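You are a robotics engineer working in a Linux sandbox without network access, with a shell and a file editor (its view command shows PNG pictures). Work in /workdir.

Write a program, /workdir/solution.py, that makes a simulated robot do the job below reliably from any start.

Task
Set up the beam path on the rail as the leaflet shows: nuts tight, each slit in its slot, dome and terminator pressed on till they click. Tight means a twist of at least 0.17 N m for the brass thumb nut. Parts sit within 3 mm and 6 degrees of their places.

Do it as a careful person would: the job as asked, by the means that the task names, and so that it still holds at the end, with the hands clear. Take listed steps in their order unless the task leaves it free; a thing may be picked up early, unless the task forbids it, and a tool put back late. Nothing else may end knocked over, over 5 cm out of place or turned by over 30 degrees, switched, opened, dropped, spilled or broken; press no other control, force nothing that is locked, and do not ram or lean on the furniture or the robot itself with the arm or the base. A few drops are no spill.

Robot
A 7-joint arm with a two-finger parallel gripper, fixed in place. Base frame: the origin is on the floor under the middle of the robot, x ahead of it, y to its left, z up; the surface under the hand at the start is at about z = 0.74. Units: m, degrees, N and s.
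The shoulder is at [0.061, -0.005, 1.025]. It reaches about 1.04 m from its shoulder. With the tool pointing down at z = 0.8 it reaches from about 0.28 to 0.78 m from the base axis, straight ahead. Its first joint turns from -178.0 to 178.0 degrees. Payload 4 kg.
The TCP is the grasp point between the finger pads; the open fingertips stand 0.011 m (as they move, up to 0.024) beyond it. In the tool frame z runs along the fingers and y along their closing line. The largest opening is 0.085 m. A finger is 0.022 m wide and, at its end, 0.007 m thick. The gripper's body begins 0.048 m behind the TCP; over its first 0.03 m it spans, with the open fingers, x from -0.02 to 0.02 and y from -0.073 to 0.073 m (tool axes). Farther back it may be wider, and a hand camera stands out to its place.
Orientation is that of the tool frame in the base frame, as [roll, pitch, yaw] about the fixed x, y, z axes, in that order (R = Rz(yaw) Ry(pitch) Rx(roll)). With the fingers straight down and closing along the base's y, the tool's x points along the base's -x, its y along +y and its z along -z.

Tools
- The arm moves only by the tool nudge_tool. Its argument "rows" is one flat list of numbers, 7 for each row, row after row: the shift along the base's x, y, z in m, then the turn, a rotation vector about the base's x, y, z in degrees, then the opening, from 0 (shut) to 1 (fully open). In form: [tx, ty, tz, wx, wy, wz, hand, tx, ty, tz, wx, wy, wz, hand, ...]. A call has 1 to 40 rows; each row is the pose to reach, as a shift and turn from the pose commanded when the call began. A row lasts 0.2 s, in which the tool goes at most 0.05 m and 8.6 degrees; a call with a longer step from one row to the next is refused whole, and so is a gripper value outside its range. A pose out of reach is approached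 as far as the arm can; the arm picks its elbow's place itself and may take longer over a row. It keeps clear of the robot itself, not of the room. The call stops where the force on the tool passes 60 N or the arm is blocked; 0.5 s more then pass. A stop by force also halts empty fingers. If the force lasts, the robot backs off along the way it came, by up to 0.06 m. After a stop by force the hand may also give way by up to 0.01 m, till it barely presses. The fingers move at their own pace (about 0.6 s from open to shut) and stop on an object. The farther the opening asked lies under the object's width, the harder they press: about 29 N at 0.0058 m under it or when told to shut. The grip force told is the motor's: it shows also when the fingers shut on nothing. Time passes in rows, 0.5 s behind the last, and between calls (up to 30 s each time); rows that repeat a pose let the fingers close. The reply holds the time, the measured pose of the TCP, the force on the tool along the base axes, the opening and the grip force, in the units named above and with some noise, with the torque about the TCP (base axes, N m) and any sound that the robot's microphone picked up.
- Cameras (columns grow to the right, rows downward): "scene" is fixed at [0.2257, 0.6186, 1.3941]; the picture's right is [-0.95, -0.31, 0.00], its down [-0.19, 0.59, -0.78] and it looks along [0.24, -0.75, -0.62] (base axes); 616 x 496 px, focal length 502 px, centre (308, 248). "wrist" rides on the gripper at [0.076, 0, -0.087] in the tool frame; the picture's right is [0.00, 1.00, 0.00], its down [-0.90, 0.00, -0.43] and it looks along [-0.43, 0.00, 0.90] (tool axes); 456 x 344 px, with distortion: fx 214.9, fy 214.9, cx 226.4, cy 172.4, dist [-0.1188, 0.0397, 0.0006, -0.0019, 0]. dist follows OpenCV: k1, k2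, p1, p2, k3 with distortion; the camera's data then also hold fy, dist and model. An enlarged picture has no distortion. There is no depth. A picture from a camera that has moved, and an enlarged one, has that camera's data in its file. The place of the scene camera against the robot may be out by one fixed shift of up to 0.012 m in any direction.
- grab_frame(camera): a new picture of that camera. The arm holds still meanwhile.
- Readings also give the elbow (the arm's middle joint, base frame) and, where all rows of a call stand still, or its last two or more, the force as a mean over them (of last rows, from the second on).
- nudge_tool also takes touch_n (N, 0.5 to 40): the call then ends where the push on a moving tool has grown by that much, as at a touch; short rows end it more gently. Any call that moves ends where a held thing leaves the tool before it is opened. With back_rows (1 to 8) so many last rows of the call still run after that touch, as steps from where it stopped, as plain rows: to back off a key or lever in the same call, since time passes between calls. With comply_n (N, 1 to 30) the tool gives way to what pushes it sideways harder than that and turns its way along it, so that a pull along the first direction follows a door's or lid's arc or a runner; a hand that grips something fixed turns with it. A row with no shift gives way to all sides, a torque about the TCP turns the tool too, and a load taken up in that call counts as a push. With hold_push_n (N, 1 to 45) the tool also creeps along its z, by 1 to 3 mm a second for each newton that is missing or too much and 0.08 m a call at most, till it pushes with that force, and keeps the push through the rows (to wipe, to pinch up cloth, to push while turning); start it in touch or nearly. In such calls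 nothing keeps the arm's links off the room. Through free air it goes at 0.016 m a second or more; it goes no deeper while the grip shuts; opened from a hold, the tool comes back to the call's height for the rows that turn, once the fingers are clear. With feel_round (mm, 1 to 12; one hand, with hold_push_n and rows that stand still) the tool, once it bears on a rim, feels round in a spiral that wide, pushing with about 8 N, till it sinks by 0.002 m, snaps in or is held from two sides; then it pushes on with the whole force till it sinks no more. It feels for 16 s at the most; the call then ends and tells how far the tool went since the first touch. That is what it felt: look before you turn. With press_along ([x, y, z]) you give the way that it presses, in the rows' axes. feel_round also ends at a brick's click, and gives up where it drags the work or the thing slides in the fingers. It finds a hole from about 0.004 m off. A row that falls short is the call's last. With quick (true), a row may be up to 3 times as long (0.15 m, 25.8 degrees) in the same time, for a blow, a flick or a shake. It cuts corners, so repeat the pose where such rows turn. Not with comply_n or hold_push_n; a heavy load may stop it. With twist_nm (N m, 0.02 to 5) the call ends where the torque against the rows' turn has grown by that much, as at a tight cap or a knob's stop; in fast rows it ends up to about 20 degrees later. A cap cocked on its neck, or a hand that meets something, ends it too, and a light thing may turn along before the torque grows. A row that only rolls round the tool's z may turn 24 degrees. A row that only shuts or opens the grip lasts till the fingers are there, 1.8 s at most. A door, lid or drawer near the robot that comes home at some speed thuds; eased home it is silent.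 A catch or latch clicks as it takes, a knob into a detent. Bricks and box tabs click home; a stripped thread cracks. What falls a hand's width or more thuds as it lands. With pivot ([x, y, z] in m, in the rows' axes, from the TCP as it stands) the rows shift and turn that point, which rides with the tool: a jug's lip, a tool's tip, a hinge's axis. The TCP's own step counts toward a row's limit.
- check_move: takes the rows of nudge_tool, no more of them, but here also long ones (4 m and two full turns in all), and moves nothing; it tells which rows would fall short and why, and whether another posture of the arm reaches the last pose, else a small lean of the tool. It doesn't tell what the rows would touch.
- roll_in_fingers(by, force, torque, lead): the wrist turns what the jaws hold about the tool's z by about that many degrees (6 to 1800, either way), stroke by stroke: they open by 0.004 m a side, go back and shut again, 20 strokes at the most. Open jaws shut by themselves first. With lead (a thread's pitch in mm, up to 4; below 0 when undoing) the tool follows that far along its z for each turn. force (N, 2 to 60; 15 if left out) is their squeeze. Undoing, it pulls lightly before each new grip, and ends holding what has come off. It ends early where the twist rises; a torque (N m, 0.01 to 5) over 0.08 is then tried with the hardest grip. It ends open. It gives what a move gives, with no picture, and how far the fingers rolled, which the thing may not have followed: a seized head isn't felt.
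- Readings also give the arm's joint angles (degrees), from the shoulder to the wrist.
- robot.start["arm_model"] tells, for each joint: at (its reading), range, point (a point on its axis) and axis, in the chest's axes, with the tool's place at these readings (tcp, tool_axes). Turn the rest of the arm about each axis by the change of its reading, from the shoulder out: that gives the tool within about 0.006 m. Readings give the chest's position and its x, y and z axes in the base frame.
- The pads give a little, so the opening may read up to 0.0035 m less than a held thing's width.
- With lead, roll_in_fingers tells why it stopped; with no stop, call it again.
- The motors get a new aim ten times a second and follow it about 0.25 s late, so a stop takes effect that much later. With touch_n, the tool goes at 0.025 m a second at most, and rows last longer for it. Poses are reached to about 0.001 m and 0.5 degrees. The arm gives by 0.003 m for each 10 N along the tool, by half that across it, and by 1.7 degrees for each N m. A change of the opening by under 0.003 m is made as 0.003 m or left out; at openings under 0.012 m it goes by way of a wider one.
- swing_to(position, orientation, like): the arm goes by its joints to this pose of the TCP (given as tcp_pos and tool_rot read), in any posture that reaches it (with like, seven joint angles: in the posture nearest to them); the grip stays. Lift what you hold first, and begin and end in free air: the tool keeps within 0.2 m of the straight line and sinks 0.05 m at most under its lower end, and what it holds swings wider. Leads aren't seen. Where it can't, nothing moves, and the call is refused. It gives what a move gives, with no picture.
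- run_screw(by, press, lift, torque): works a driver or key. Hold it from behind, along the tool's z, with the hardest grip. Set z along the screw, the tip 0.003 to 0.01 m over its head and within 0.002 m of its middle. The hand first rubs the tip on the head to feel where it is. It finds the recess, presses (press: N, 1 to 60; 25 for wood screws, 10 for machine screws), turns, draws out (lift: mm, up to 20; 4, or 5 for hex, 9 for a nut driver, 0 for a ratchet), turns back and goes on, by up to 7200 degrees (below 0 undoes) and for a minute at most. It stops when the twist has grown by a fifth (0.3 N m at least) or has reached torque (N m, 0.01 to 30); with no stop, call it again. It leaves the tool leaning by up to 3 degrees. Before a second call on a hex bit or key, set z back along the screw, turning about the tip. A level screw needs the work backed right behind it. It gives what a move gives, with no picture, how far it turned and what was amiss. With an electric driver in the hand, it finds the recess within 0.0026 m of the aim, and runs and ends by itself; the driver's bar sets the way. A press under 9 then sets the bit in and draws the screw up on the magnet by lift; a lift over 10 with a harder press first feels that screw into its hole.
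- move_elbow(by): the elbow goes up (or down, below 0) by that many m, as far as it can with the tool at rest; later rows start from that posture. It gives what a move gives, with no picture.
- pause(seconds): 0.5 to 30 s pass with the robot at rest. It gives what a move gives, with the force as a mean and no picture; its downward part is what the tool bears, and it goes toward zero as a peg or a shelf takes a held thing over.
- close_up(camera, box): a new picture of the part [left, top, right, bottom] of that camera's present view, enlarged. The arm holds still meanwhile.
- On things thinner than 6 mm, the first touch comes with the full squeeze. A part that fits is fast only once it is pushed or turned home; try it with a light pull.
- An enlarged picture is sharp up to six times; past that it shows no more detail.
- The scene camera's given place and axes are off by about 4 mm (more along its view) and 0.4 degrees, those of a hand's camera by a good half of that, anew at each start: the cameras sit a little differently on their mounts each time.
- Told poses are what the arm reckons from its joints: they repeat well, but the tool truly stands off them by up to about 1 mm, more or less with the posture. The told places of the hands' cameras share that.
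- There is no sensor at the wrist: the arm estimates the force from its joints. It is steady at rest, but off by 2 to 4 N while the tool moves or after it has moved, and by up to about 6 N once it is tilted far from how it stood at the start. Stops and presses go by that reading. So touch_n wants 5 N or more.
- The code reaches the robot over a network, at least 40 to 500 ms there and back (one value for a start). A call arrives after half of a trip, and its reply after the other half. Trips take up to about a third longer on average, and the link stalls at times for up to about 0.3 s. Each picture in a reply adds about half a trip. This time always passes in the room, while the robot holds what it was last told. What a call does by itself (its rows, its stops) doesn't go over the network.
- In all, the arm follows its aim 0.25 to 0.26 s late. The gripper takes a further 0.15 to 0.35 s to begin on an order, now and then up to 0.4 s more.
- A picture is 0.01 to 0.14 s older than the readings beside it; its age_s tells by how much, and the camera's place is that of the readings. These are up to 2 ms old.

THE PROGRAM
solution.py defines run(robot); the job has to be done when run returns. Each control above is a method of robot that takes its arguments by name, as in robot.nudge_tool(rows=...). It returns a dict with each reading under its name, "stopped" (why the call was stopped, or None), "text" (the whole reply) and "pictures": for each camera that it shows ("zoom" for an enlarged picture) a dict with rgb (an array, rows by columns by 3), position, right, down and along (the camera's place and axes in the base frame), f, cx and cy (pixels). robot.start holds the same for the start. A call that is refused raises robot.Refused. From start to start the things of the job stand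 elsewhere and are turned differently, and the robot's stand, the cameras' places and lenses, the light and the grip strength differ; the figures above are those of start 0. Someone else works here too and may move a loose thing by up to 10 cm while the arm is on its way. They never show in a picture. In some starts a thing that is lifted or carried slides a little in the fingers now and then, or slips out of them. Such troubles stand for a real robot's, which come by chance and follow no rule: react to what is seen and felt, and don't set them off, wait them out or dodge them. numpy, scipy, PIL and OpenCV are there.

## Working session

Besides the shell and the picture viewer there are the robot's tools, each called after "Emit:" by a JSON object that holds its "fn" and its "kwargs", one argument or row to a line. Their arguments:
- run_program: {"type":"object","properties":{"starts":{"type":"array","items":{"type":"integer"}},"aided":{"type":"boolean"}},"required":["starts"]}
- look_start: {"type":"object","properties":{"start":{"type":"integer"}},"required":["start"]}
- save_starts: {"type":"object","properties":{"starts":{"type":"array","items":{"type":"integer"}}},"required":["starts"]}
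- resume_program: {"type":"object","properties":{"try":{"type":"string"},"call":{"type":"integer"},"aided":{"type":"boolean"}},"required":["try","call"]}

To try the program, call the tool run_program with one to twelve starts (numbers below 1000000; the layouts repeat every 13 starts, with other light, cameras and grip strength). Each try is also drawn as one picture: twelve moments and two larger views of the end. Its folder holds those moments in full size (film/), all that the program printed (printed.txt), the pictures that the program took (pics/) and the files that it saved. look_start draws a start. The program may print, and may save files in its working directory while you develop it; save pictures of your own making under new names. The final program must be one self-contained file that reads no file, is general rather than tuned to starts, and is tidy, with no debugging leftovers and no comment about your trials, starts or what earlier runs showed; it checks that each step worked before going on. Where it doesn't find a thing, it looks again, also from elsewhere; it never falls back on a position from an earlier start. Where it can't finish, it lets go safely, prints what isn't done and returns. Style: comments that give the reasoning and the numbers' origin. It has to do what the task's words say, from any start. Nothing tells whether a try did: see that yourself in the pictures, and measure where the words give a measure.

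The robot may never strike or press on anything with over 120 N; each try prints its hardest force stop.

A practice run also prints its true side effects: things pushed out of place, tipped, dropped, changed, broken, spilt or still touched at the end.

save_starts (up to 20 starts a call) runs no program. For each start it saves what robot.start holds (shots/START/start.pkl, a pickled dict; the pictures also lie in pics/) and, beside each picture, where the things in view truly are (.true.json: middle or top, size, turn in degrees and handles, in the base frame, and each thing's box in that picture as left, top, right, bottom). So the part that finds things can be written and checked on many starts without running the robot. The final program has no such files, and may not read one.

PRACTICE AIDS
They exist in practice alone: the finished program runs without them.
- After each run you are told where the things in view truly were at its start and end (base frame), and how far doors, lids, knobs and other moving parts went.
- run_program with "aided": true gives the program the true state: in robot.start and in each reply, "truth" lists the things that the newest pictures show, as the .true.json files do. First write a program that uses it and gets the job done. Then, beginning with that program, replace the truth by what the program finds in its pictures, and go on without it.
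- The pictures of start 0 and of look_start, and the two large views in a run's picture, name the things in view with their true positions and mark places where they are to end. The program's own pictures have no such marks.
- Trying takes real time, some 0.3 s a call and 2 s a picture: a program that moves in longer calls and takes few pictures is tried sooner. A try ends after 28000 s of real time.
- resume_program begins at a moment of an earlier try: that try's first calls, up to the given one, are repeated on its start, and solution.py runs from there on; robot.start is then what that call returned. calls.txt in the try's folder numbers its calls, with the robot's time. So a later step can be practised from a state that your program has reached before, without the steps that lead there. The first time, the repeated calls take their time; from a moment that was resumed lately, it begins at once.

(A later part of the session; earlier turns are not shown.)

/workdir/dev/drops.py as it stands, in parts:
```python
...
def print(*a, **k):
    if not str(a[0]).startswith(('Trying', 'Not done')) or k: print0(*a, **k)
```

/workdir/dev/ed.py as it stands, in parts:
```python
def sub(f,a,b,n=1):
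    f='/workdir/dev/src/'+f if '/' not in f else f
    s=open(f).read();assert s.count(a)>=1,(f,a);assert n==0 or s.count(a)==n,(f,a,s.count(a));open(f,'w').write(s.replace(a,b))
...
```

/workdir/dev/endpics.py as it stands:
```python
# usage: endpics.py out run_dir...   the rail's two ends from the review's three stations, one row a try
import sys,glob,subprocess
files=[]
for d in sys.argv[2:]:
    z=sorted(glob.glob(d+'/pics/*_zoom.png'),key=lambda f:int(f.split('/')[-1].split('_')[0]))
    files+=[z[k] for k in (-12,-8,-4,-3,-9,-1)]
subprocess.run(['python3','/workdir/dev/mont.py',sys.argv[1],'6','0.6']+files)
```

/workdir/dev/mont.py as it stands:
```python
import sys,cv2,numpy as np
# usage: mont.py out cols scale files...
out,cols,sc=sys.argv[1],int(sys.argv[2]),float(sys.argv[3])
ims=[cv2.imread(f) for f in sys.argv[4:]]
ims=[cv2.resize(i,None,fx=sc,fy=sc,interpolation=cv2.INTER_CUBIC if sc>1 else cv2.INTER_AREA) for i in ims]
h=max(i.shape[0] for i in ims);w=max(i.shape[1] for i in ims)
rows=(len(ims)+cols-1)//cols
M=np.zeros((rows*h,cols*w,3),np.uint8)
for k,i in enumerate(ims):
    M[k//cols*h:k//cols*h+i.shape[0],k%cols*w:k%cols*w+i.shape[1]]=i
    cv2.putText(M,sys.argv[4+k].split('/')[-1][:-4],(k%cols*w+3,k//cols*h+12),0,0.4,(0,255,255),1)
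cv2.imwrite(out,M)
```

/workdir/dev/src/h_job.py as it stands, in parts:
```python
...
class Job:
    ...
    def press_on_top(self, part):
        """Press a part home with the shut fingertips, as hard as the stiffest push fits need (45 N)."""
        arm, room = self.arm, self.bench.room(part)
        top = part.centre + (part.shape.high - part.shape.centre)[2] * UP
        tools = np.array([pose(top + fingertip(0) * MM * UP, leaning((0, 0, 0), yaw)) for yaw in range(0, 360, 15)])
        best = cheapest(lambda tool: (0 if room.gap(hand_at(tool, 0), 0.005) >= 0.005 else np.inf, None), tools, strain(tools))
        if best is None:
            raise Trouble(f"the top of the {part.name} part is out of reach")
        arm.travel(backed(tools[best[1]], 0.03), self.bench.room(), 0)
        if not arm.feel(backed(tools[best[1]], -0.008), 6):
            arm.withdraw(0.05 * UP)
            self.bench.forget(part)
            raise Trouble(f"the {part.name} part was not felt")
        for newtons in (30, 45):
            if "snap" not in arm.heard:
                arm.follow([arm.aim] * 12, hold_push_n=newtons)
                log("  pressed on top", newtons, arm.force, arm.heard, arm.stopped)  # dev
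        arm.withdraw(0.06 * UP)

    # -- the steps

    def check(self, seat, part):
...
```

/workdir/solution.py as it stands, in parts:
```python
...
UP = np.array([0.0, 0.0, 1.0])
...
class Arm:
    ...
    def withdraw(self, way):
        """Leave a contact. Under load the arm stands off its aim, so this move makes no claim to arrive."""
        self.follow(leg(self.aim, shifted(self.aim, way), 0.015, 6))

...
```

Emit:
{"fn": "run_program", "kwargs": {
  "starts": [70,71,82,72]
}}

```text
start 70: the program ran to its end; ended at 1781 s after 659 calls; force stops 0; side effects: none; picture: runs/037_start70/film.png
truly, at the start (base frame, m): alignment rail middle [0.533, -0.197, 0.788], turned 146.0 degrees; silver slit holder middle [0.431, 0.207, 0.772], turned -88.0 degrees; sample stage middle [0.474, 0.063, 0.761], turned 168.0 degrees; teal slit holder middle [0.581, 0.213, 0.772], turned -88.0 degrees; strip detector middle [0.584, 0.109, 0.783], turned -88.0 degrees; brass scatter screen middle [0.525, 0.159, 0.774], turned -88.0 degrees; orange foil cassette middle [0.527, -0.425, 0.771], turned 72.0 degrees; red divergence slit middle [0.586, -0.463, 0.763], turned -18.0 degrees; yellow beam mask middle [0.487, -0.632, 0.763], turned -67.0 degrees; blue guard slit middle [0.483, -0.423, 0.771], turned 117.0 degrees; green receiving slit middle [0.477, -0.58, 0.774], turned -90.0 degrees; white beta filter middle [0.622, -0.528, 0.763], turned -106.0 degrees; purple attenuator middle [0.477, -0.54, 0.774], turned -90.0 degrees; orange foil cassette middle [0.477, -0.5, 0.774], turned -90.0 degrees; pink powder mount middle [0.42, -0.465, 0.755], turned -90.0 degrees; brass thumb nut middle [0.424, -0.629, 0.749], turned -141.0 degrees
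truly, at the end (base frame, m): alignment rail middle [0.533, -0.197, 0.788], turned 146.0 degrees; silver slit holder middle [0.617, -0.257, 0.784], turned 146.0 degrees; sample stage middle [0.531, -0.21, 0.774], turned 145.0 degrees; teal slit holder middle [0.456, -0.148, 0.784], turned 146.0 degrees; strip detector middle [0.379, -0.096, 0.795], turned 146.0 degrees; brass scatter screen middle [0.517, -0.231, 0.794], turned 145.0 degrees; orange foil cassette middle [0.636, -0.289, 0.803], turned 145.0 degrees; red divergence slit middle [0.615, -0.274, 0.803], turned -34.0 degrees; yellow beam mask middle [0.596, -0.261, 0.803], turned -35.0 degrees; blue guard slit middle [0.577, -0.248, 0.803], turned 146.0 degrees; green receiving slit middle [0.479, -0.182, 0.803], turned -34.0 degrees; white beta filter middle [0.46, -0.168, 0.803], turned 147.0 degrees; purple attenuator middle [0.44, -0.155, 0.803], turned -34.0 degrees; orange foil cassette middle [0.42, -0.141, 0.803], turned -34.0 degrees; pink powder mount middle [0.528, -0.215, 0.791], turned -67.0 degrees; brass thumb nut middle [0.407, -0.062, 0.775], turned -51.0 degrees
Trying again: the fingers did not close properly on the screen part.
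The beam path is set up.

start 71: the program ran to its end; ended at 2120 s after 785 calls; force stops 0; side effects: none; picture: runs/037_start71/film.png
truly, at the start (base frame, m): alignment rail middle [0.554, -0.159, 0.788], turned -88.0 degrees; silver slit holder middle [0.43, 0.21, 0.772], turned -90.0 degrees; sample stage middle [0.439, -0.03, 0.754], turned -3.0 degrees; teal slit holder middle [0.58, 0.21, 0.772], turned -90.0 degrees; strip detector middle [0.58, 0.106, 0.783], turned -90.0 degrees; brass scatter screen middle [0.523, 0.158, 0.774], turned -90.0 degrees; orange foil cassette middle [0.61, -0.475, 0.763], turned -19.0 degrees; red divergence slit middle [0.533, -0.54, 0.774], turned -90.0 degrees; yellow beam mask middle [0.396, -0.555, 0.771], turned 155.0 degrees; blue guard slit middle [0.533, -0.46, 0.774], turned -90.0 degrees; green receiving slit middle [0.543, -0.603, 0.771], turned 89.0 degrees; white beta filter middle [0.619, -0.524, 0.763], turned -154.0 degrees; purple attenuator middle [0.479, -0.375, 0.744], turned -79.0 degrees; orange foil cassette middle [0.582, -0.541, 0.763], turned -17.0 degrees; pink powder mount middle [0.42, -0.465, 0.755], turned -90.0 degrees; brass thumb nut middle [0.342, -0.427, 0.755], turned -76.0 degrees
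truly, at the end (base frame, m): alignment rail middle [0.554, -0.159, 0.788], turned -88.0 degrees; silver slit holder middle [0.553, -0.056, 0.784], turned -88.0 degrees; sample stage middle [0.566, -0.153, 0.774], turned -88.0 degrees; teal slit holder middle [0.561, -0.251, 0.784], turned -88.0 degrees; strip detector middle [0.564, -0.343, 0.795], turned -88.0 degrees; brass scatter screen middle [0.59, -0.152, 0.794], turned -88.0 degrees; orange foil cassette middle [0.567, -0.022, 0.803], turned 92.0 degrees; red divergence slit middle [0.568, -0.047, 0.803], turned -88.0 degrees; yellow beam mask middle [0.569, -0.07, 0.803], turned 92.0 degrees; blue guard slit middle [0.57, -0.094, 0.803], turned -88.0 degrees; green receiving slit middle [0.575, -0.211, 0.803], turned 92.0 degrees; white beta filter middle [0.575, -0.235, 0.803], turned -89.0 degrees; purple attenuator middle [0.576, -0.258, 0.803], turned 92.0 degrees; orange foil cassette middle [0.577, -0.283, 0.803], turned -88.0 degrees; pink powder mount middle [0.571, -0.153, 0.791], turned -127.0 degrees; brass thumb nut middle [0.514, -0.155, 0.775], turned -6.0 degrees
Trying again: the nut part slipped out of the fingers.
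Trying again: the fingers did not close properly on the purple part.
Trying again: the fingers did not close properly on the purple part.
Trying again: the rail is not where it was.
The beam path is set up.

start 82: the program ran to its end; ended at 1773 s after 683 calls; force stops 0; side effects: none; picture: runs/037_start82/film.png
truly, at the start (base frame, m): alignment rail middle [0.597, -0.056, 0.788], turned -91.0 degrees; silver slit holder middle [0.497, 0.316, 0.772], turned -91.0 degrees; sample stage middle [0.505, 0.213, 0.762], turned -91.0 degrees; teal slit holder middle [0.647, 0.314, 0.772], turned -91.0 degrees; strip detector middle [0.646, 0.21, 0.783], turned -91.0 degrees; brass scatter screen middle [0.589, 0.263, 0.774], turned -91.0 degrees; orange foil cassette middle [0.583, -0.4, 0.774], turned -90.0 degrees; red divergence slit middle [0.628, -0.364, 0.763], turned -124.0 degrees; yellow beam mask middle [0.516, -0.514, 0.771], turned -149.0 degrees; blue guard slit middle [0.684, -0.37, 0.763], turned -53.0 degrees; green receiving slit middle [0.487, -0.559, 0.755], turned 34.0 degrees; white beta filter middle [0.658, -0.443, 0.763], turned 164.0 degrees; purple attenuator middle [0.527, -0.44, 0.774], turned -90.0 degrees; orange foil cassette middle [0.602, -0.298, 0.755], turned -91.0 degrees; pink powder mount middle [0.489, -0.189, 0.747], turned 69.0 degrees; brass thumb nut middle [0.384, -0.322, 0.751], turned -168.0 degrees
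truly, at the end (base frame, m): alignment rail middle [0.598, -0.056, 0.788], turned -91.0 degrees; silver slit holder middle [0.602, 0.047, 0.784], turned -91.0 degrees; sample stage middle [0.61, -0.051, 0.774], turned -91.0 degrees; teal slit holder middle [0.6, -0.148, 0.784], turned -90.0 degrees; strip detector middle [0.599, -0.24, 0.795], turned -91.0 degrees; brass scatter screen middle [0.634, -0.051, 0.794], turned -91.0 degrees; orange foil cassette middle [0.617, 0.081, 0.803], turned -91.0 degrees; red divergence slit middle [0.616, 0.055, 0.803], turned -90.0 degrees; yellow beam mask middle [0.616, 0.031, 0.803], turned -91.0 degrees; blue guard slit middle [0.617, 0.009, 0.803], turned 89.0 degrees; green receiving slit middle [0.615, -0.11, 0.803], turned 89.0 degrees; white beta filter middle [0.614, -0.133, 0.803], turned 90.0 degrees; purple attenuator middle [0.615, -0.157, 0.803], turned -90.0 degrees; orange foil cassette middle [0.615, -0.182, 0.803], turned -90.0 degrees; pink powder mount middle [0.615, -0.05, 0.791], turned 14.0 degrees; brass thumb nut middle [0.556, -0.147, 0.775], turned 34.0 degrees
Trying again: the teal part slipped out of the fingers.
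Trying again: the nut part slipped out of the fingers.
The beam path is set up.

start 72: the program ran to its end; ended at 1683 s after 570 calls; force stops 0; side effects: none; picture: runs/037_start72/film.png
truly, at the start (base frame, m): alignment rail middle [0.449, 0.438, 0.788], turned -41.0 degrees; silver slit holder middle [0.077, 0.606, 0.772], turned -47.0 degrees; sample stage middle [0.153, 0.537, 0.762], turned -47.0 degrees; teal slit holder middle [0.187, 0.708, 0.772], turned -47.0 degrees; strip detector middle [0.257, 0.632, 0.783], turned -47.0 degrees; brass scatter screen middle [0.18, 0.631, 0.774], turned -47.0 degrees; orange foil cassette middle [0.548, 0.198, 0.755], turned -136.0 degrees; red divergence slit middle [0.733, 0.231, 0.763], turned -52.0 degrees; yellow beam mask middle [0.763, 0.056, 0.744], turned -48.0 degrees; blue guard slit middle [0.631, 0.193, 0.774], turned -45.0 degrees; green receiving slit middle [0.589, -0.022, 0.771], turned -52.0 degrees; white beta filter middle [0.685, 0.228, 0.763], turned 157.0 degrees; purple attenuator middle [0.624, 0.119, 0.773], turned 122.0 degrees; orange foil cassette middle [0.722, 0.275, 0.763], turned 106.0 degrees; pink powder mount middle [0.555, 0.11, 0.755], turned -45.0 degrees; brass thumb nut middle [0.502, 0.132, 0.749], turned 85.0 degrees
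truly, at the end (base frame, m): alignment rail middle [0.449, 0.438, 0.788], turned -40.0 degrees; silver slit holder middle [0.372, 0.507, 0.784], turned -40.0 degrees; sample stage middle [0.452, 0.451, 0.774], turned -41.0 degrees; teal slit holder middle [0.52, 0.381, 0.784], turned -41.0 degrees; strip detector middle [0.59, 0.321, 0.795], turned -40.0 degrees; brass scatter screen middle [0.468, 0.469, 0.794], turned -41.0 degrees; orange foil cassette middle [0.555, 0.371, 0.803], turned 138.0 degrees; red divergence slit middle [0.376, 0.524, 0.803], turned -40.0 degrees; yellow beam mask middle [0.393, 0.508, 0.803], turned 139.0 degrees; blue guard slit middle [0.411, 0.494, 0.803], turned 140.0 degrees; green receiving slit middle [0.5, 0.417, 0.803], turned -41.0 degrees; white beta filter middle [0.518, 0.402, 0.803], turned 140.0 degrees; purple attenuator middle [0.537, 0.386, 0.803], turned 139.0 degrees; orange foil cassette middle [0.356, 0.54, 0.803], turned 139.0 degrees; pink powder mount middle [0.456, 0.455, 0.791], turned -7.0 degrees; brass thumb nut middle [0.56, 0.29, 0.775], turned 117.0 degrees
The beam path is set up.
```

```bash
cd /workdir && grep -n -E "snap|take (dome|terminator)|sits\? (dome|terminator)" runs/033_start58/log.txt | cut -c1-170; grep -n -i "heard" runs/033_start58/calls.log | cut -c1-260 | head; python3 dev/endpics.py /tmp/end037.png runs/037_start70 runs/037_start71 runs/037_start82 runs/037_start72 && python3 - <<'E'
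import cv2,numpy as np
cv2.imwrite('/tmp/end3637.png',np.vstack([cv2.imread('/tmp/end036.png'),cv2.imread('/tmp/end037.png')]))
E
ls -la /tmp/end3637.png
```

```text
446:[448 2180s] take dome cost 4.11 lean in part 0 lean 0 tip [0.  0.  4.5] 24.8 36.8
541:[560 2437s] take dome cost 2.06 lean in part 0 lean 0 tip [0.  0.  4.5] 24.8 36.8
554:[578 2492s]   pressed 24 snap 0.83
558:[581 2497s]     sits? dome [-0.1  0.3 -0.1] 0.148
559:[581 2497s]     sits? dome [-0.1  0.3 -0.1] 0.148
560:[581 2497s]     sits? dome [-0.1  0.3 -0.1] 0.148
581:[600 2547s] take terminator cost 11.8 lean in part 90 lean 15 tip [ 1.9 -4.6 12.9] 25.8 37.8
591:[613 2580s] take terminator cost 6.77 lean in part 45 lean 45 tip [-2.   0.  10.3] 15.2 27.2
604:[630 2636s]   felt round  ; heard: snap ; stopped in row 3: it sank and bears again, or is held from two sides; the commanded pose is now the measured one
605:[631 2640s]   touched True off seat [-0.3  0.3  0.8] force [ 0.3  1.1 -1.4] snap
609:[634 2645s]     sits? terminator [-0.2  0.1  0.2] 0.447
610:[634 2645s]     sits? terminator [-0.2  0.1  0.2] 0.447
611:[634 2645s]     sits? terminator [-0.2  0.1  0.2] 0.447
654:[649 2670s]     sits? dome [-0.3 -0.6  0.3] 0.27
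660:[649 2671s]     sits? terminator [-0.2  0.4 -0.4] 0.768
397:397 nudge_tool {'rows': 23} | clock: 1280.9 ; tcp_pos: [0.6017, -0.4365, 0.9166] ; tool_rot: [-179.8, -13.5, -45.6] ; force: [-0.9, 0.5, -0.5] ; moment: [-0.27, -0.26, -0.14] ; grip_width: 0.0 ; grasp_force: 35.2 ; joint angles: [-30.2, 50.0, 19.7, 55.9, -
578:578 nudge_tool {'rows': 21, 'touch_n': 24} | clock: 1708.3 ; tcp_pos: [0.5654, 0.0347, 0.8581] ; tool_rot: [-180.0, -0.4, 92.2] ; force: [-3.1, 0.3, 1.6] ; moment: [-0.28, -0.16, -0.08] ; grip_width: 0.0248 ; grasp_force: 43.5 ; joint angles: [-11.6, 40.5,
630:630 nudge_tool {'rows': 3, 'hold_push_n': 10, 'feel_round': 4, 'press_along': [0, 0, -1]} | clock: 1834.4 ; tcp_pos: [0.5596, -0.3399, 0.8506] ; tool_rot: [179.6, -47.7, 3.4] ; force: [0.7, 0.7, -0.9] ; mean force: [-1.61, 1.32, 6.16] ; moment: [-0.27, -0.
-rw-r--r-- 1 agent agent 4184754 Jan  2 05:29 /tmp/end3637.png
```

View /tmp/end3637.png

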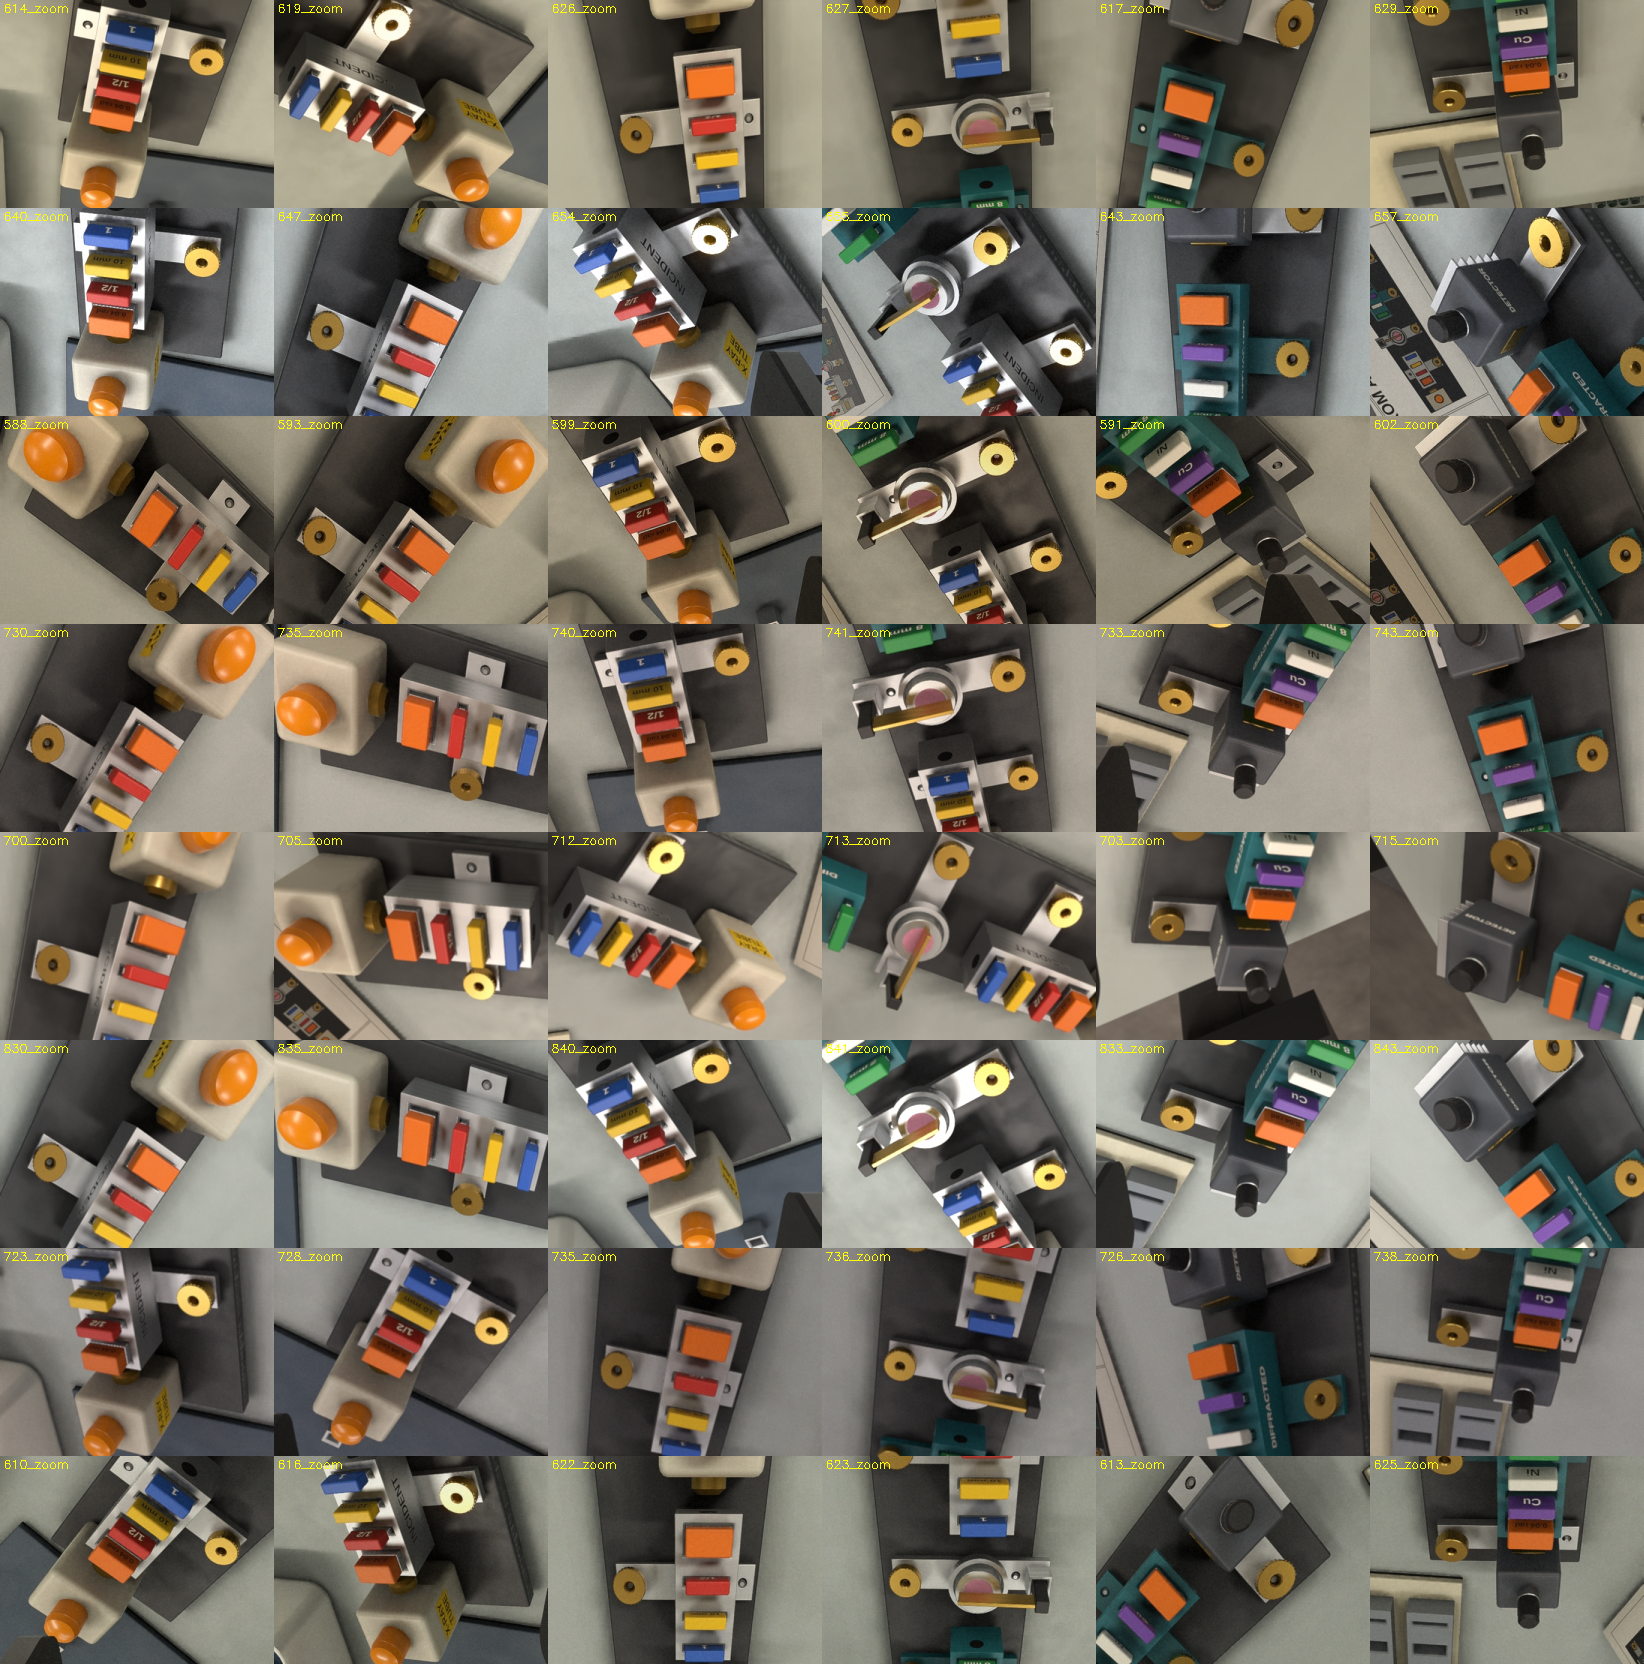

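```bash
cd /workdir && sed -n '444,482p' runs/033_start58/log.txt | cut -c1-190; ls runs/033_start58/o4[4-9]* | head -30
```

```text
[448 2167s]     sits? white [-0.1 -0.1  1. ] 0.224
[448 2167s] STATE purple
[448 2180s] take dome cost 4.11 lean in part 0 lean 0 tip [0.  0.  4.5] 24.8 36.8
[451 2190s] confirm dome was 0.708 now 0.583 moved [-0.  -0.6  0.1] 0.202
[451 2190s]   edges 0.855 125
[453 2194s]   at grasp: touched False [-0.1 -0.5 -0.3] 0.138 joints [-46.6  47.6  -7.8  90.8   8.8  42.3 -29.8] force [-0.5  0.7  1.8]
[454 2195s]   width 24.8 of 24.8 force [-0.5  0.7  1.9]
[455 2196s]   held dome support 0.81 0.81  change in tool [ 0.1  0.4 -0.1] [ 0.  -0.2 -0. ]
[458 2217s]   parked at [-0.1 -0.2 -0.6] [-1.3  0.8  6. ]
[461 2220s] confirm dome was 0.43 now 0.62 moved [-0.2 -0.3  0. ] 0.247
[461 2220s]   edges 0.88 125
[461 2220s] STATE purple
[461 2225s] take purple cost 20.7 lean in part 90 lean 5 tip [-0.5  0.  15.9] 30 42
[464 2231s] confirm purple was 0.575 now 0.521 moved [-0.8 -0.4 -0.2] 0.927
[464 2231s]   edges 0.778 340
[466 2235s]   at grasp: touched False [ 0.6 -0.2  2.3] 0.0903 joints [-42.2  54.7   2.8  72.6  -5.3  57.3 -64.2] force [-1.8  0.2  3.6]
[467 2237s]   width 0 of 30 force [-5.   0.   9.8]
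[469 2241s] TROUBLE the fingers did not close properly on the purple part
[469 2241s] STATE purple
[469 2241s] hunt purple [ 0.479 -0.375  0.743]
[486 2257s] confirm orange was 0.677 now 0.705 moved [ 0.3 -0.6 -0.5] 1.06
[486 2257s]   edges 0.751 703
[486 2257s] confirm powder was 0.751 now 0.721 moved [0.2 0.1 0.1] 0.4
[486 2257s]   edges 0.795 639
[486 2257s] confirm dome was 0.43 now 0.696 moved [ 0.5  0.8 -0.8] 0.198
[486 2257s]   edges 0.844 389
[486 2258s]   candidates [('purple', 0.55)]
[486 2258s] found purple 0.548 [ 0.485 -0.383  0.744] tilt 85
[486 2264s] take purple cost 21.8 lean in part 105 lean 20 tip [ 2.1 -0.  15. ] 30 42
[489 2274s] confirm purple was 0.548 now 0.62 moved [-0.6 -0.5 -0.2] 0.733
[489 2274s]   edges 0.842 301
[491 2277s]   at grasp: touched False [-0.5 -0.3 -0.7] 0.242 joints [-51.6  65.5  -5.5  51.6  -7.1  78.7 -36.2] force [-0.8 -0.4  0.7]
[492 2279s]   width 29.9 of 30 force [-0.8 -0.6  0.8]
[493 2280s]   held purple support 0.82 0.82  change in tool [-0.   0.4  0.5] [0.3 0.  1.2]
[496 2303s]   parked at [-0.3 -0.2 -0.3] [-0.8  0.7  0.5]
[499 2305s] confirm purple was 0.43 now 0.479 moved [-0.2 -0.4 -0.2] 0.481
[499 2305s]   edges 0.839 307
[499 2305s] STATE purple
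[499 2306s] take purple cost 11 lean in part 45 lean 41 tip [ 4.3  0.  35.7] 30 42
runs/033_start58/o440_27_over.jpg
runs/033_start58/o442_28_held.jpg
runs/033_start58/o443_29_over.jpg
runs/033_start58/o448_30_confirm.jpg
runs/033_start58/o451_31_confirm.jpg
runs/033_start58/o455_32_held.jpg
runs/033_start58/o461_33_confirm.jpg
runs/033_start58/o464_34_confirm.jpg
runs/033_start58/o486_35_confirm.jpg
runs/033_start58/o486_36_confirm.jpg
runs/033_start58/o486_37_confirm.jpg
runs/033_start58/o486_38_found.jpg
runs/033_start58/o489_39_confirm.jpg
runs/033_start58/o493_40_held.jpg
runs/033_start58/o499_41_confirm.jpg
```

```bash
cd /workdir && cat dev/src/g_plan.py | grep -v '# dev$' | head -c 20000
```

```text
# ------------------------------------------------------------------ planning grasps

def pinches(kind):
    """Where the pads can hold a part: the axis they close along, from where to where, a cost for a poor place,
    and the flat faces there as (from, to) along each of the two other axes, all in mm.
    The poor places only serve to get a part out of a corner."""
    if kind in WINDOWS:
        plate, cap = (8, 8) if kind == "orange" else (2, 4.5)
        ends = [(2, 0, 46, 2, [(-plate, plate, -14, 14)])] * (kind == "orange")     # a pad rides over the end of a thin plate
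        return [(1, -15, 15, 0, [(1 - cap, cap - 1, 33, 45), (0.5 - plate, plate - 0.5, 1, 32)]),
                (0, -cap, cap, 0, [(-14, 14, 1 if kind == "orange" else 33, 45)])] + ends
    foot = (0, -13, 13, 6, [(-69, -35, 1, 7)])
    holder = [(1, -22, 22, 0, [(-14, 14, 20, 48)]), (1, -22, 22, 2, [(-46, 46, 20, 48)]), (2, 0, 48, 4, [(-12, 12, -21, 21)]), foot]
    return {"silver": holder, "teal": holder,
            "stage": [(0, -23.7, 23.7, 0, [(-2, 2, 19.5, 29)]), (1, -23.7, 23.7, 3, [(-2, 2, 19.5, 29)]),
                      (0, -8.8, 8.8, 4, [(40, 56, 10, 27)]), foot],
            "detector": [(1, -23, 23, 0, [(-14, 14, 30, 59)]), (0, -20.5, 25.8, 2, [(-14, 14, 30, 57)]), foot],
            "screen": [(0, -5, 5, 0, [(-4, 4, 26, 49)]), (2, 0, 50, 3, [(-4, 4, -4, 4)]), (0, -1.4, 1.4, 4, [(-55, -20, 34, 48)]),
                       (0, -1.4, 1.4, 4, [(-61, -50, 34, 48)]), (0, -5, 5, 4, [(-4, 4, 1, 14)]), (1, -5, 5, 2, [(-4, 4, 18, 33)])],
            "nut": [(1, -12.4, 12.4, 0, [(-1, 1, 5.5, 15)]), (2, 0, 15, 2, [(-6, 6, -6, 6)])],
            "powder": [(1, -17.5, 17.5, 0, [(-1.5, 1.5, 0.5, 13.5)])],       # never by its face, which holds the powder
            "dome": [(1, -12.4, 12.4, 0, [(-1, 1, 0.5, 15.5)]), (2, 0, 24.4, 3, [(-3, 3, -3, 3)])],
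            "terminator": [(1, -7.6, 7.6, 0, [(-1, 1, 7.5, 24)]), (2, 0, 25.8, 2, [(-3, 3, -3, 3)]),
                           (1, -3.9, 3.9, 3, [(-1, 1, 0.5, 6.5)])]}[kind]


@functools.cache
def grasps(kind):
    """Tool poses in a part's frame that hold it, with their widths (mm) and a cost for a poor hold."""
    tools, widths, costs, shape = [], [], [], SHAPES[kind]
    for axis, low, high, poor, faces in pinches(kind):
        closing, (first, second), width = np.eye(3)[axis], np.delete(np.eye(3), axis, 0), round(high - low, 1)
        face = np.array([u * first + v * second for u0, u1, v0, v1 in faces
                         for u in np.linspace(u0, u1, round(u1 - u0) + 1) for v in np.linspace(v0, v1, round(v1 - v0) + 1)])
        hand, body = hand_shape(round(width) + 6), np.vstack([shape.points, shape.skin])
        for lean in [0] if shape.round and axis == 2 else range(-165, 181, 15):
            z = turn(closing, lean) @ -second
            x, along = np.cross(closing, z), face @ z
            for depth, aside in itertools.product((3, 4.5, 6, 7.5, 9, 11, 14, 18), (0, -4, 4, -7, 7, -10, 10, -13, 13)):
                tip = along.min() + depth
                middle = (face[along <= (tip if lean else np.inf)] @ x).mean() + aside
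                held = face[(along <= tip) & (np.abs(face @ x - middle) <= 10.5)]
                # What keeps the part from swinging between the pads is how far the held patch spreads.
                spread = np.sqrt(held.var(0).sum()) if len(held) > 6 else 0
                tool = pose(((tip - fingertip(width)) * z + middle * x + (low + high) / 2 * closing) * MM, np.c_[x, closing, z])
                if spread > 1.5 and tip < along.max() + 9 and hand.gap(apply(inverse(tool), body), MM) >= MM:
                    for side in (0, 180) if len(symmetries(kind)) == 1 or axis == 2 else (0,):
                        tools.append(tool @ flat_pose(0, 0, 0, side))
                        widths.append(width)
                        # The camera sees little of a part that is pinched across a thin side.
                        costs.append(poor + 6 / spread + 4 / max(tip - (held @ z).min(), 1) + (aside / 8) ** 2 * 0.5
                                     + min(abs(lean) / 45, 2) * 0.5 + (width < 12))
    return np.array(tools), np.array(widths), np.array(costs)


def awkwardness(tools, widths, short=0):
    """A cost for tool poses (grasps by copies) from the arm's strain and the hand's lean; infinite into the table even some mm
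    short of them, where the arm could not draw back along the fingers and straight up, and where the wrist would nearly flip over."""
    lean = angle_between(tools[..., :3, 2], -UP)
    cost = np.where(lean < 66, (lean / 40) ** 2, np.inf)
    for width in np.unique(widths):
        rows, columns = np.nonzero(np.isfinite(cost) & (widths == width)[:, None])
        some = tools[rows, columns]
        lowest = (some[:, 2, :3] @ hand_shape(round(width)).corners.T).min(1, initial=np.inf) + some[:, 2, 3]
        ways_out = np.stack([some, backed(some, 0.06), shifted(some, 0.06 * UP)])
        joints = posture(ways_out)[0]
        steady = np.isfinite(strain(ways_out, 165)) & (np.abs(joints[..., 4]) < np.where(joints[..., 5] > 5, 90, 30))
        cost[rows, columns] += np.where(steady.all(0) & (lowest > TABLE + (0.6 - short) * MM), strain(some), np.inf)
    return cost


class Surroundings:
    """Clearance costs: fingers may all but graze what is heavy, and keep farther from what is loose."""

    def __init__(self, bench, part, least=1.0, least_firm=0.6):
        self.firm = Room(t for t in bench.room(part).things if t not in bench.loose)
        self.loose = Room(t for t in bench.loose if t is not part)
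        self.least, self.least_firm, self.failed = least, least_firm, bench.failed_grasps
        self.checked = {}                       # the same poses at a seat come up for each way that a part might be parked

    def sifted(self, tools, widths, costs):
        """The costs of tool poses (grasps by copies), made infinite where the fingertips alone have no room."""
        for width in np.unique(widths):
            rows, columns = np.nonzero(np.isfinite(costs) & (widths == width)[:, None])
            tips = [(x, side * (width / 2 + y), fingertip(width + 6)) for x in (-11, -4, 4, 11) for y in (3, 10) for side in (1, -1)]
            points = apply_each(tools[rows, columns], np.multiply(tips, MM)).reshape(-1, 3)
            for room, least in ((self.firm, self.least_firm), (self.loose, self.least)) if len(rows) else ():
                for thing in itertools.compress(room.things, np.linalg.norm(room.centres - points.mean(0), axis=1) < room.radii + 0.08):
                    blocked = (thing.shape.gaps(thing.local(points), MM) < min(least, 0.6) * MM).reshape(len(rows), -1).any(1)
                    costs[rows[blocked], columns[blocked]] = np.inf
        return costs

    def cost(self, poses):
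        """The cost of the hand's passing through some (tool pose, opening)."""
        key = tuple((tool.tobytes(), opening) for tool, opening in poses)
        if key not in self.checked:
            firm, loose = 2.0, 4.0
            for hand in itertools.starmap(hand_at, poses):
                if firm > self.least_firm and loose >= self.least:
                    firm = self.firm.gap(hand, firm * MM) / MM
                    loose = self.loose.gap(hand, loose * MM) / MM if firm > self.least_firm else loose
            self.checked[key] = (0.3 * (2 - firm) ** 2 + 0.15 * (4 - loose) ** 2
                                 if firm > self.least_firm and loose >= self.least else np.inf)
        return self.checked[key]

    def taking(self, tool, width):
        """The cost of coming in along the fingers to a grasp, and the opening to do it with."""
        shut = self.cost([(tool, width)])
        for spare, cost in ((12, 0), (6, 0.7)) if np.isfinite(shut) else ():
            cost += self.cost([(backed(tool, back), width + spare) for back in (0, 0.012, 0.03, 0.055)])
            if np.isfinite(cost):
                again = sum(np.linalg.norm((T - tool)[:3, 3]) < 0.012 and abs(T[:3, 1] @ tool[:3, 1]) > 0.9 for T in self.failed)
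                return max(cost, shut) + (0, 2, 8, np.inf)[min(again, 3)], width + spare
        return np.inf, None

    def putting(self, tool, width, shorts):
        """The cost of coming down to a pose and leaving it open, with the opening and how far short (m) to stop.
        Clearance counts more than in taking, as the part will lie in the fingers up to a millimetre off the plan."""
        for short, (spare, cost) in itertools.product(shorts, ((10, 0), (6, 0.3))):
            cost += 3 * self.cost([(shifted(tool, (short + rise) * MM * UP), width + wider)
                                   for rise, wider in ((0, 0), (0, spare), (15, spare), (40, spare))])
            if np.isfinite(cost):
                return cost + 0.2 * short, (width + spare, short * MM)
        return np.inf, None


Taking = collections.namedtuple("Taking", "cost grasp skew width opening")      # grasp: the tool in the part's frame
Putting = collections.namedtuple("Putting", "goal opening short")


def cheapest(check, poses, rough, limit=np.inf):
    """(cost, index, details) of the best pose under a limit. The rough costs are lower bounds, so the
    slow check is only needed till no pose that is left can do better."""
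    found = None
    for k in np.argsort(rough):
        if rough[k] >= limit:
            break
        cost, details = check(poses[k])
        if rough[k] + cost < limit:
            limit, found = rough[k] + cost, (rough[k] + cost, k, details)
    return found


def plan_putting(held, width, goals, around, shorts, goal_costs=0.0):
    """The cheapest of the goals for a part as it is held, or None. The part may be let go some mm
    short of its goal (shorts) where it then slides home by itself."""
    tools = goals @ inverse(held.T)
    put = cheapest(lambda tool: around.putting(tool, width, shorts), tools,
                   awkwardness(tools[None], np.array([width]), shorts[-1])[0] + goal_costs)
    return put and Putting(goals[put[1]], *put[2])


def plan_taking(thing, goals, around, shorts, goal_costs=0.0, straight=False, skew=0):
    """The cheapest grasp that is free both where the part lies and at one of the goals, or None.
    The hand may come in skewed by some degrees; the closing pads then turn the part square."""
    (tools, widths, costs), skew = grasps(thing.name), flat_pose(0, 0, 0, skew)
    if straight:
        kept = (tools[:, 2, 2] < -0.999) & (np.abs(tools[:, :2, 3]).max(1) < 0.1 * MM)
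        tools, widths, costs = tools[kept], widths[kept], costs[kept]
    copies = symmetries(thing.name)
    picks = (thing.T @ copies)[None] @ (tools @ skew)[:, None]
    pick_costs = around.sifted(picks, widths, awkwardness(picks, widths))
    kept = np.isfinite(pick_costs).any(1)
    tools, widths, costs, picks, pick_costs = (column[kept] for column in (tools, widths, costs, picks, pick_costs))
    if not kept.any():
        return None
    batches = np.array_split(np.arange(len(tools)), 1 + len(tools) // 32)       # all at once would take a gigabyte
    place_costs = np.vstack([awkwardness(goals[None] @ tools[batch, None], widths[batch], shorts[-1]) for batch in batches]) + goal_costs
    best, limit, bounds = None, np.inf, costs + pick_costs.min(1) + place_costs.min(1)
    for g in np.argsort(bounds):
        if bounds[g] >= limit:
            break
        take = cheapest(lambda tool: around.taking(tool, widths[g]), picks[g], pick_costs[g], limit - costs[g] - place_costs[g].min())
        put = take and cheapest(lambda tool: around.putting(tool, widths[g], shorts),
                                goals @ tools[g], place_costs[g], limit - costs[g] - take[0])
        if put:
            best = Taking(costs[g] + put[0] + take[0], copies[take[1]] @ tools[g] @ skew, skew, widths[g], take[2])
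            limit = best.cost - 0.15        # a gain smaller than this isn't worth the search
    return best


def plan_dragging(thing, bench):
    """Where the shut fingertips can press on a part that no grasp reaches, and the way to drag it on to bare bench; or None."""
    shape, around = thing.shape, Surroundings(bench, thing, -1.5)
    ways = np.array([turn(UP, angle) @ [length, 0, 0] for length in (0.04, 0.07, 0.1) for angle in range(0, 360, 15)])
    ends = (thing.centre + ways) * [1, 1, 0] + (TABLE + 0.005) * UP
    clear = np.min([bench.bareness(ends)] + [t.distance(ends) for t in bench.room(thing).things], 0)
    tops = apply(thing.T, shape.skin[shape.skin_normals @ thing.T[2, :3] > 0.7])
    tops = tops[::1 + len(tops) // 12]
    leans = [np.zeros(3)] + [turn(UP, angle) @ [0.3, 0, 0] for angle in range(0, 360, 90)]
    tools = np.array([backed(pose(top, leaning(lean, yaw)), fingertip(0) * MM)
                      for top in tops for lean in leans for yaw in range(0, 360, 20)])
    rough = awkwardness(tools[None], np.zeros(1), 3)[0] + np.linalg.norm(tools[:, :2, 3] - thing.centre[:2], axis=1) / 0.01
    for k in np.argsort(0.2 * np.linalg.norm(ways, axis=1) - np.minimum(clear, 0.04)):
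        path = np.linspace(0.1, 1, 10)[:, None] * ways[k] + 2 * MM * UP
        if clear[k] > 0.012 and clearance(shape, np.array([shifted(thing.T, step) for step in path]), around.firm.things).min() > -MM:
            best = cheapest(lambda tool: (around.cost([(backed(tool, 0.03), 0)] + [(shifted(tool, step), 0) for step in path[::3]]), None),
                            tools, rough)
            if best:
                return tools[best[1]], ways[k]
    return None


def level_roll(thing):
    """Turn a round part's frame about its axis till its y lies level, as the pads best close that way."""
    z = thing.T[:3, 2]
    if thing.shape.round and abs(z[2]) < 0.99:
        y = unit(np.cross(UP, z))
        thing.T = pose(thing.T[:3, 3], np.c_[np.cross(y, z), y, z])


def lying_on(thing, others):
    """The loose things that a straight lift of this one would carry along or throw over."""
    def overlap(other, rise):
        return -other.shape.gaps(other.local(apply(thing.T, thing.shape.probes) + rise * MM * UP), 0).min()

    return [o for o in others if o is not thing and np.linalg.norm(o.centre - thing.centre) < o.shape.radius + thing.shape.radius
            and o.centre[2] > thing.centre[2] and max(overlap(o, rise) for rise in (3, 6, 10, 15, 20)) > overlap(o, 0) + 1.8 * MM]


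def parked(thing, spot):
    """A part in each of the ways that it can rest on a spot, with the angle that would tip it. Last, with no such angle,
    come the way that it lies now and tilts from that which make it fall over."""
    corners, middle, lying = thing.shape.corners, mass_centre(thing.shape), thing.T[:3, :3]
    level, tilts, angles = unit(lying[:, np.abs(lying[2]).argmin()] * [1, 1, 0]), [lying], np.arange(2, 180, 2)
    for yaw in (0, 180) if thing.shape.round else (0, 90, 180, 270):
        turns = np.array([turn(turn(UP, yaw) @ level, angle) @ lying for angle in angles])
        top = np.argmax(np.diff(((middle - corners) @ turns[:, 2].T).max(0)) < 0)
        tilts += list(turns[top + 3::15][:2])       # 6 and 36 degrees past the tipping point
    for rest, tipping in rests(thing.name) + [(pose(-np.r_[(R @ middle)[:2], (corners @ R[2]).min()], R), 0) for R in tilts]:
        for yaw in range(0, 360, 360 if thing.shape.round and abs(rest[2, 2]) > 0.99 else 30 if tipping else 60):
            part = thing.at(flat_pose(*spot, yaw) @ rest)
            level_roll(part)
            yield part, tipping
```

```bash
cd /workdir && cp solution.py dev/solution_16of16.py && python3 - <<'E'
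exec(open('/workdir/dev/ed.py').read())
sub('h_job.py', """        arm.withdraw(0.06 * UP)

    # -- the steps
""", """        if "snap" not in arm.heard:         # it may have clicked in a go that was broken off, and pictures can't tell
            print(f"Not sure: the {part.name} part gave no click under the hardest press.")
        arm.withdraw(0.06 * UP)

    # -- the steps
""")
E
python3 dev/build.py final && diff dev/solution_16of16.py solution.py; md5sum solution.py
```

```text
2641 lines
2507a2508,2509
>         if "snap" not in arm.heard:         # it may have clicked in a go that was broken off, and pictures can't tell
>             print(f"Not sure: the {part.name} part gave no click under the hardest press.")
0840f68a30fd3d2fc277ac6ce2a8f4ac  solution.py
```

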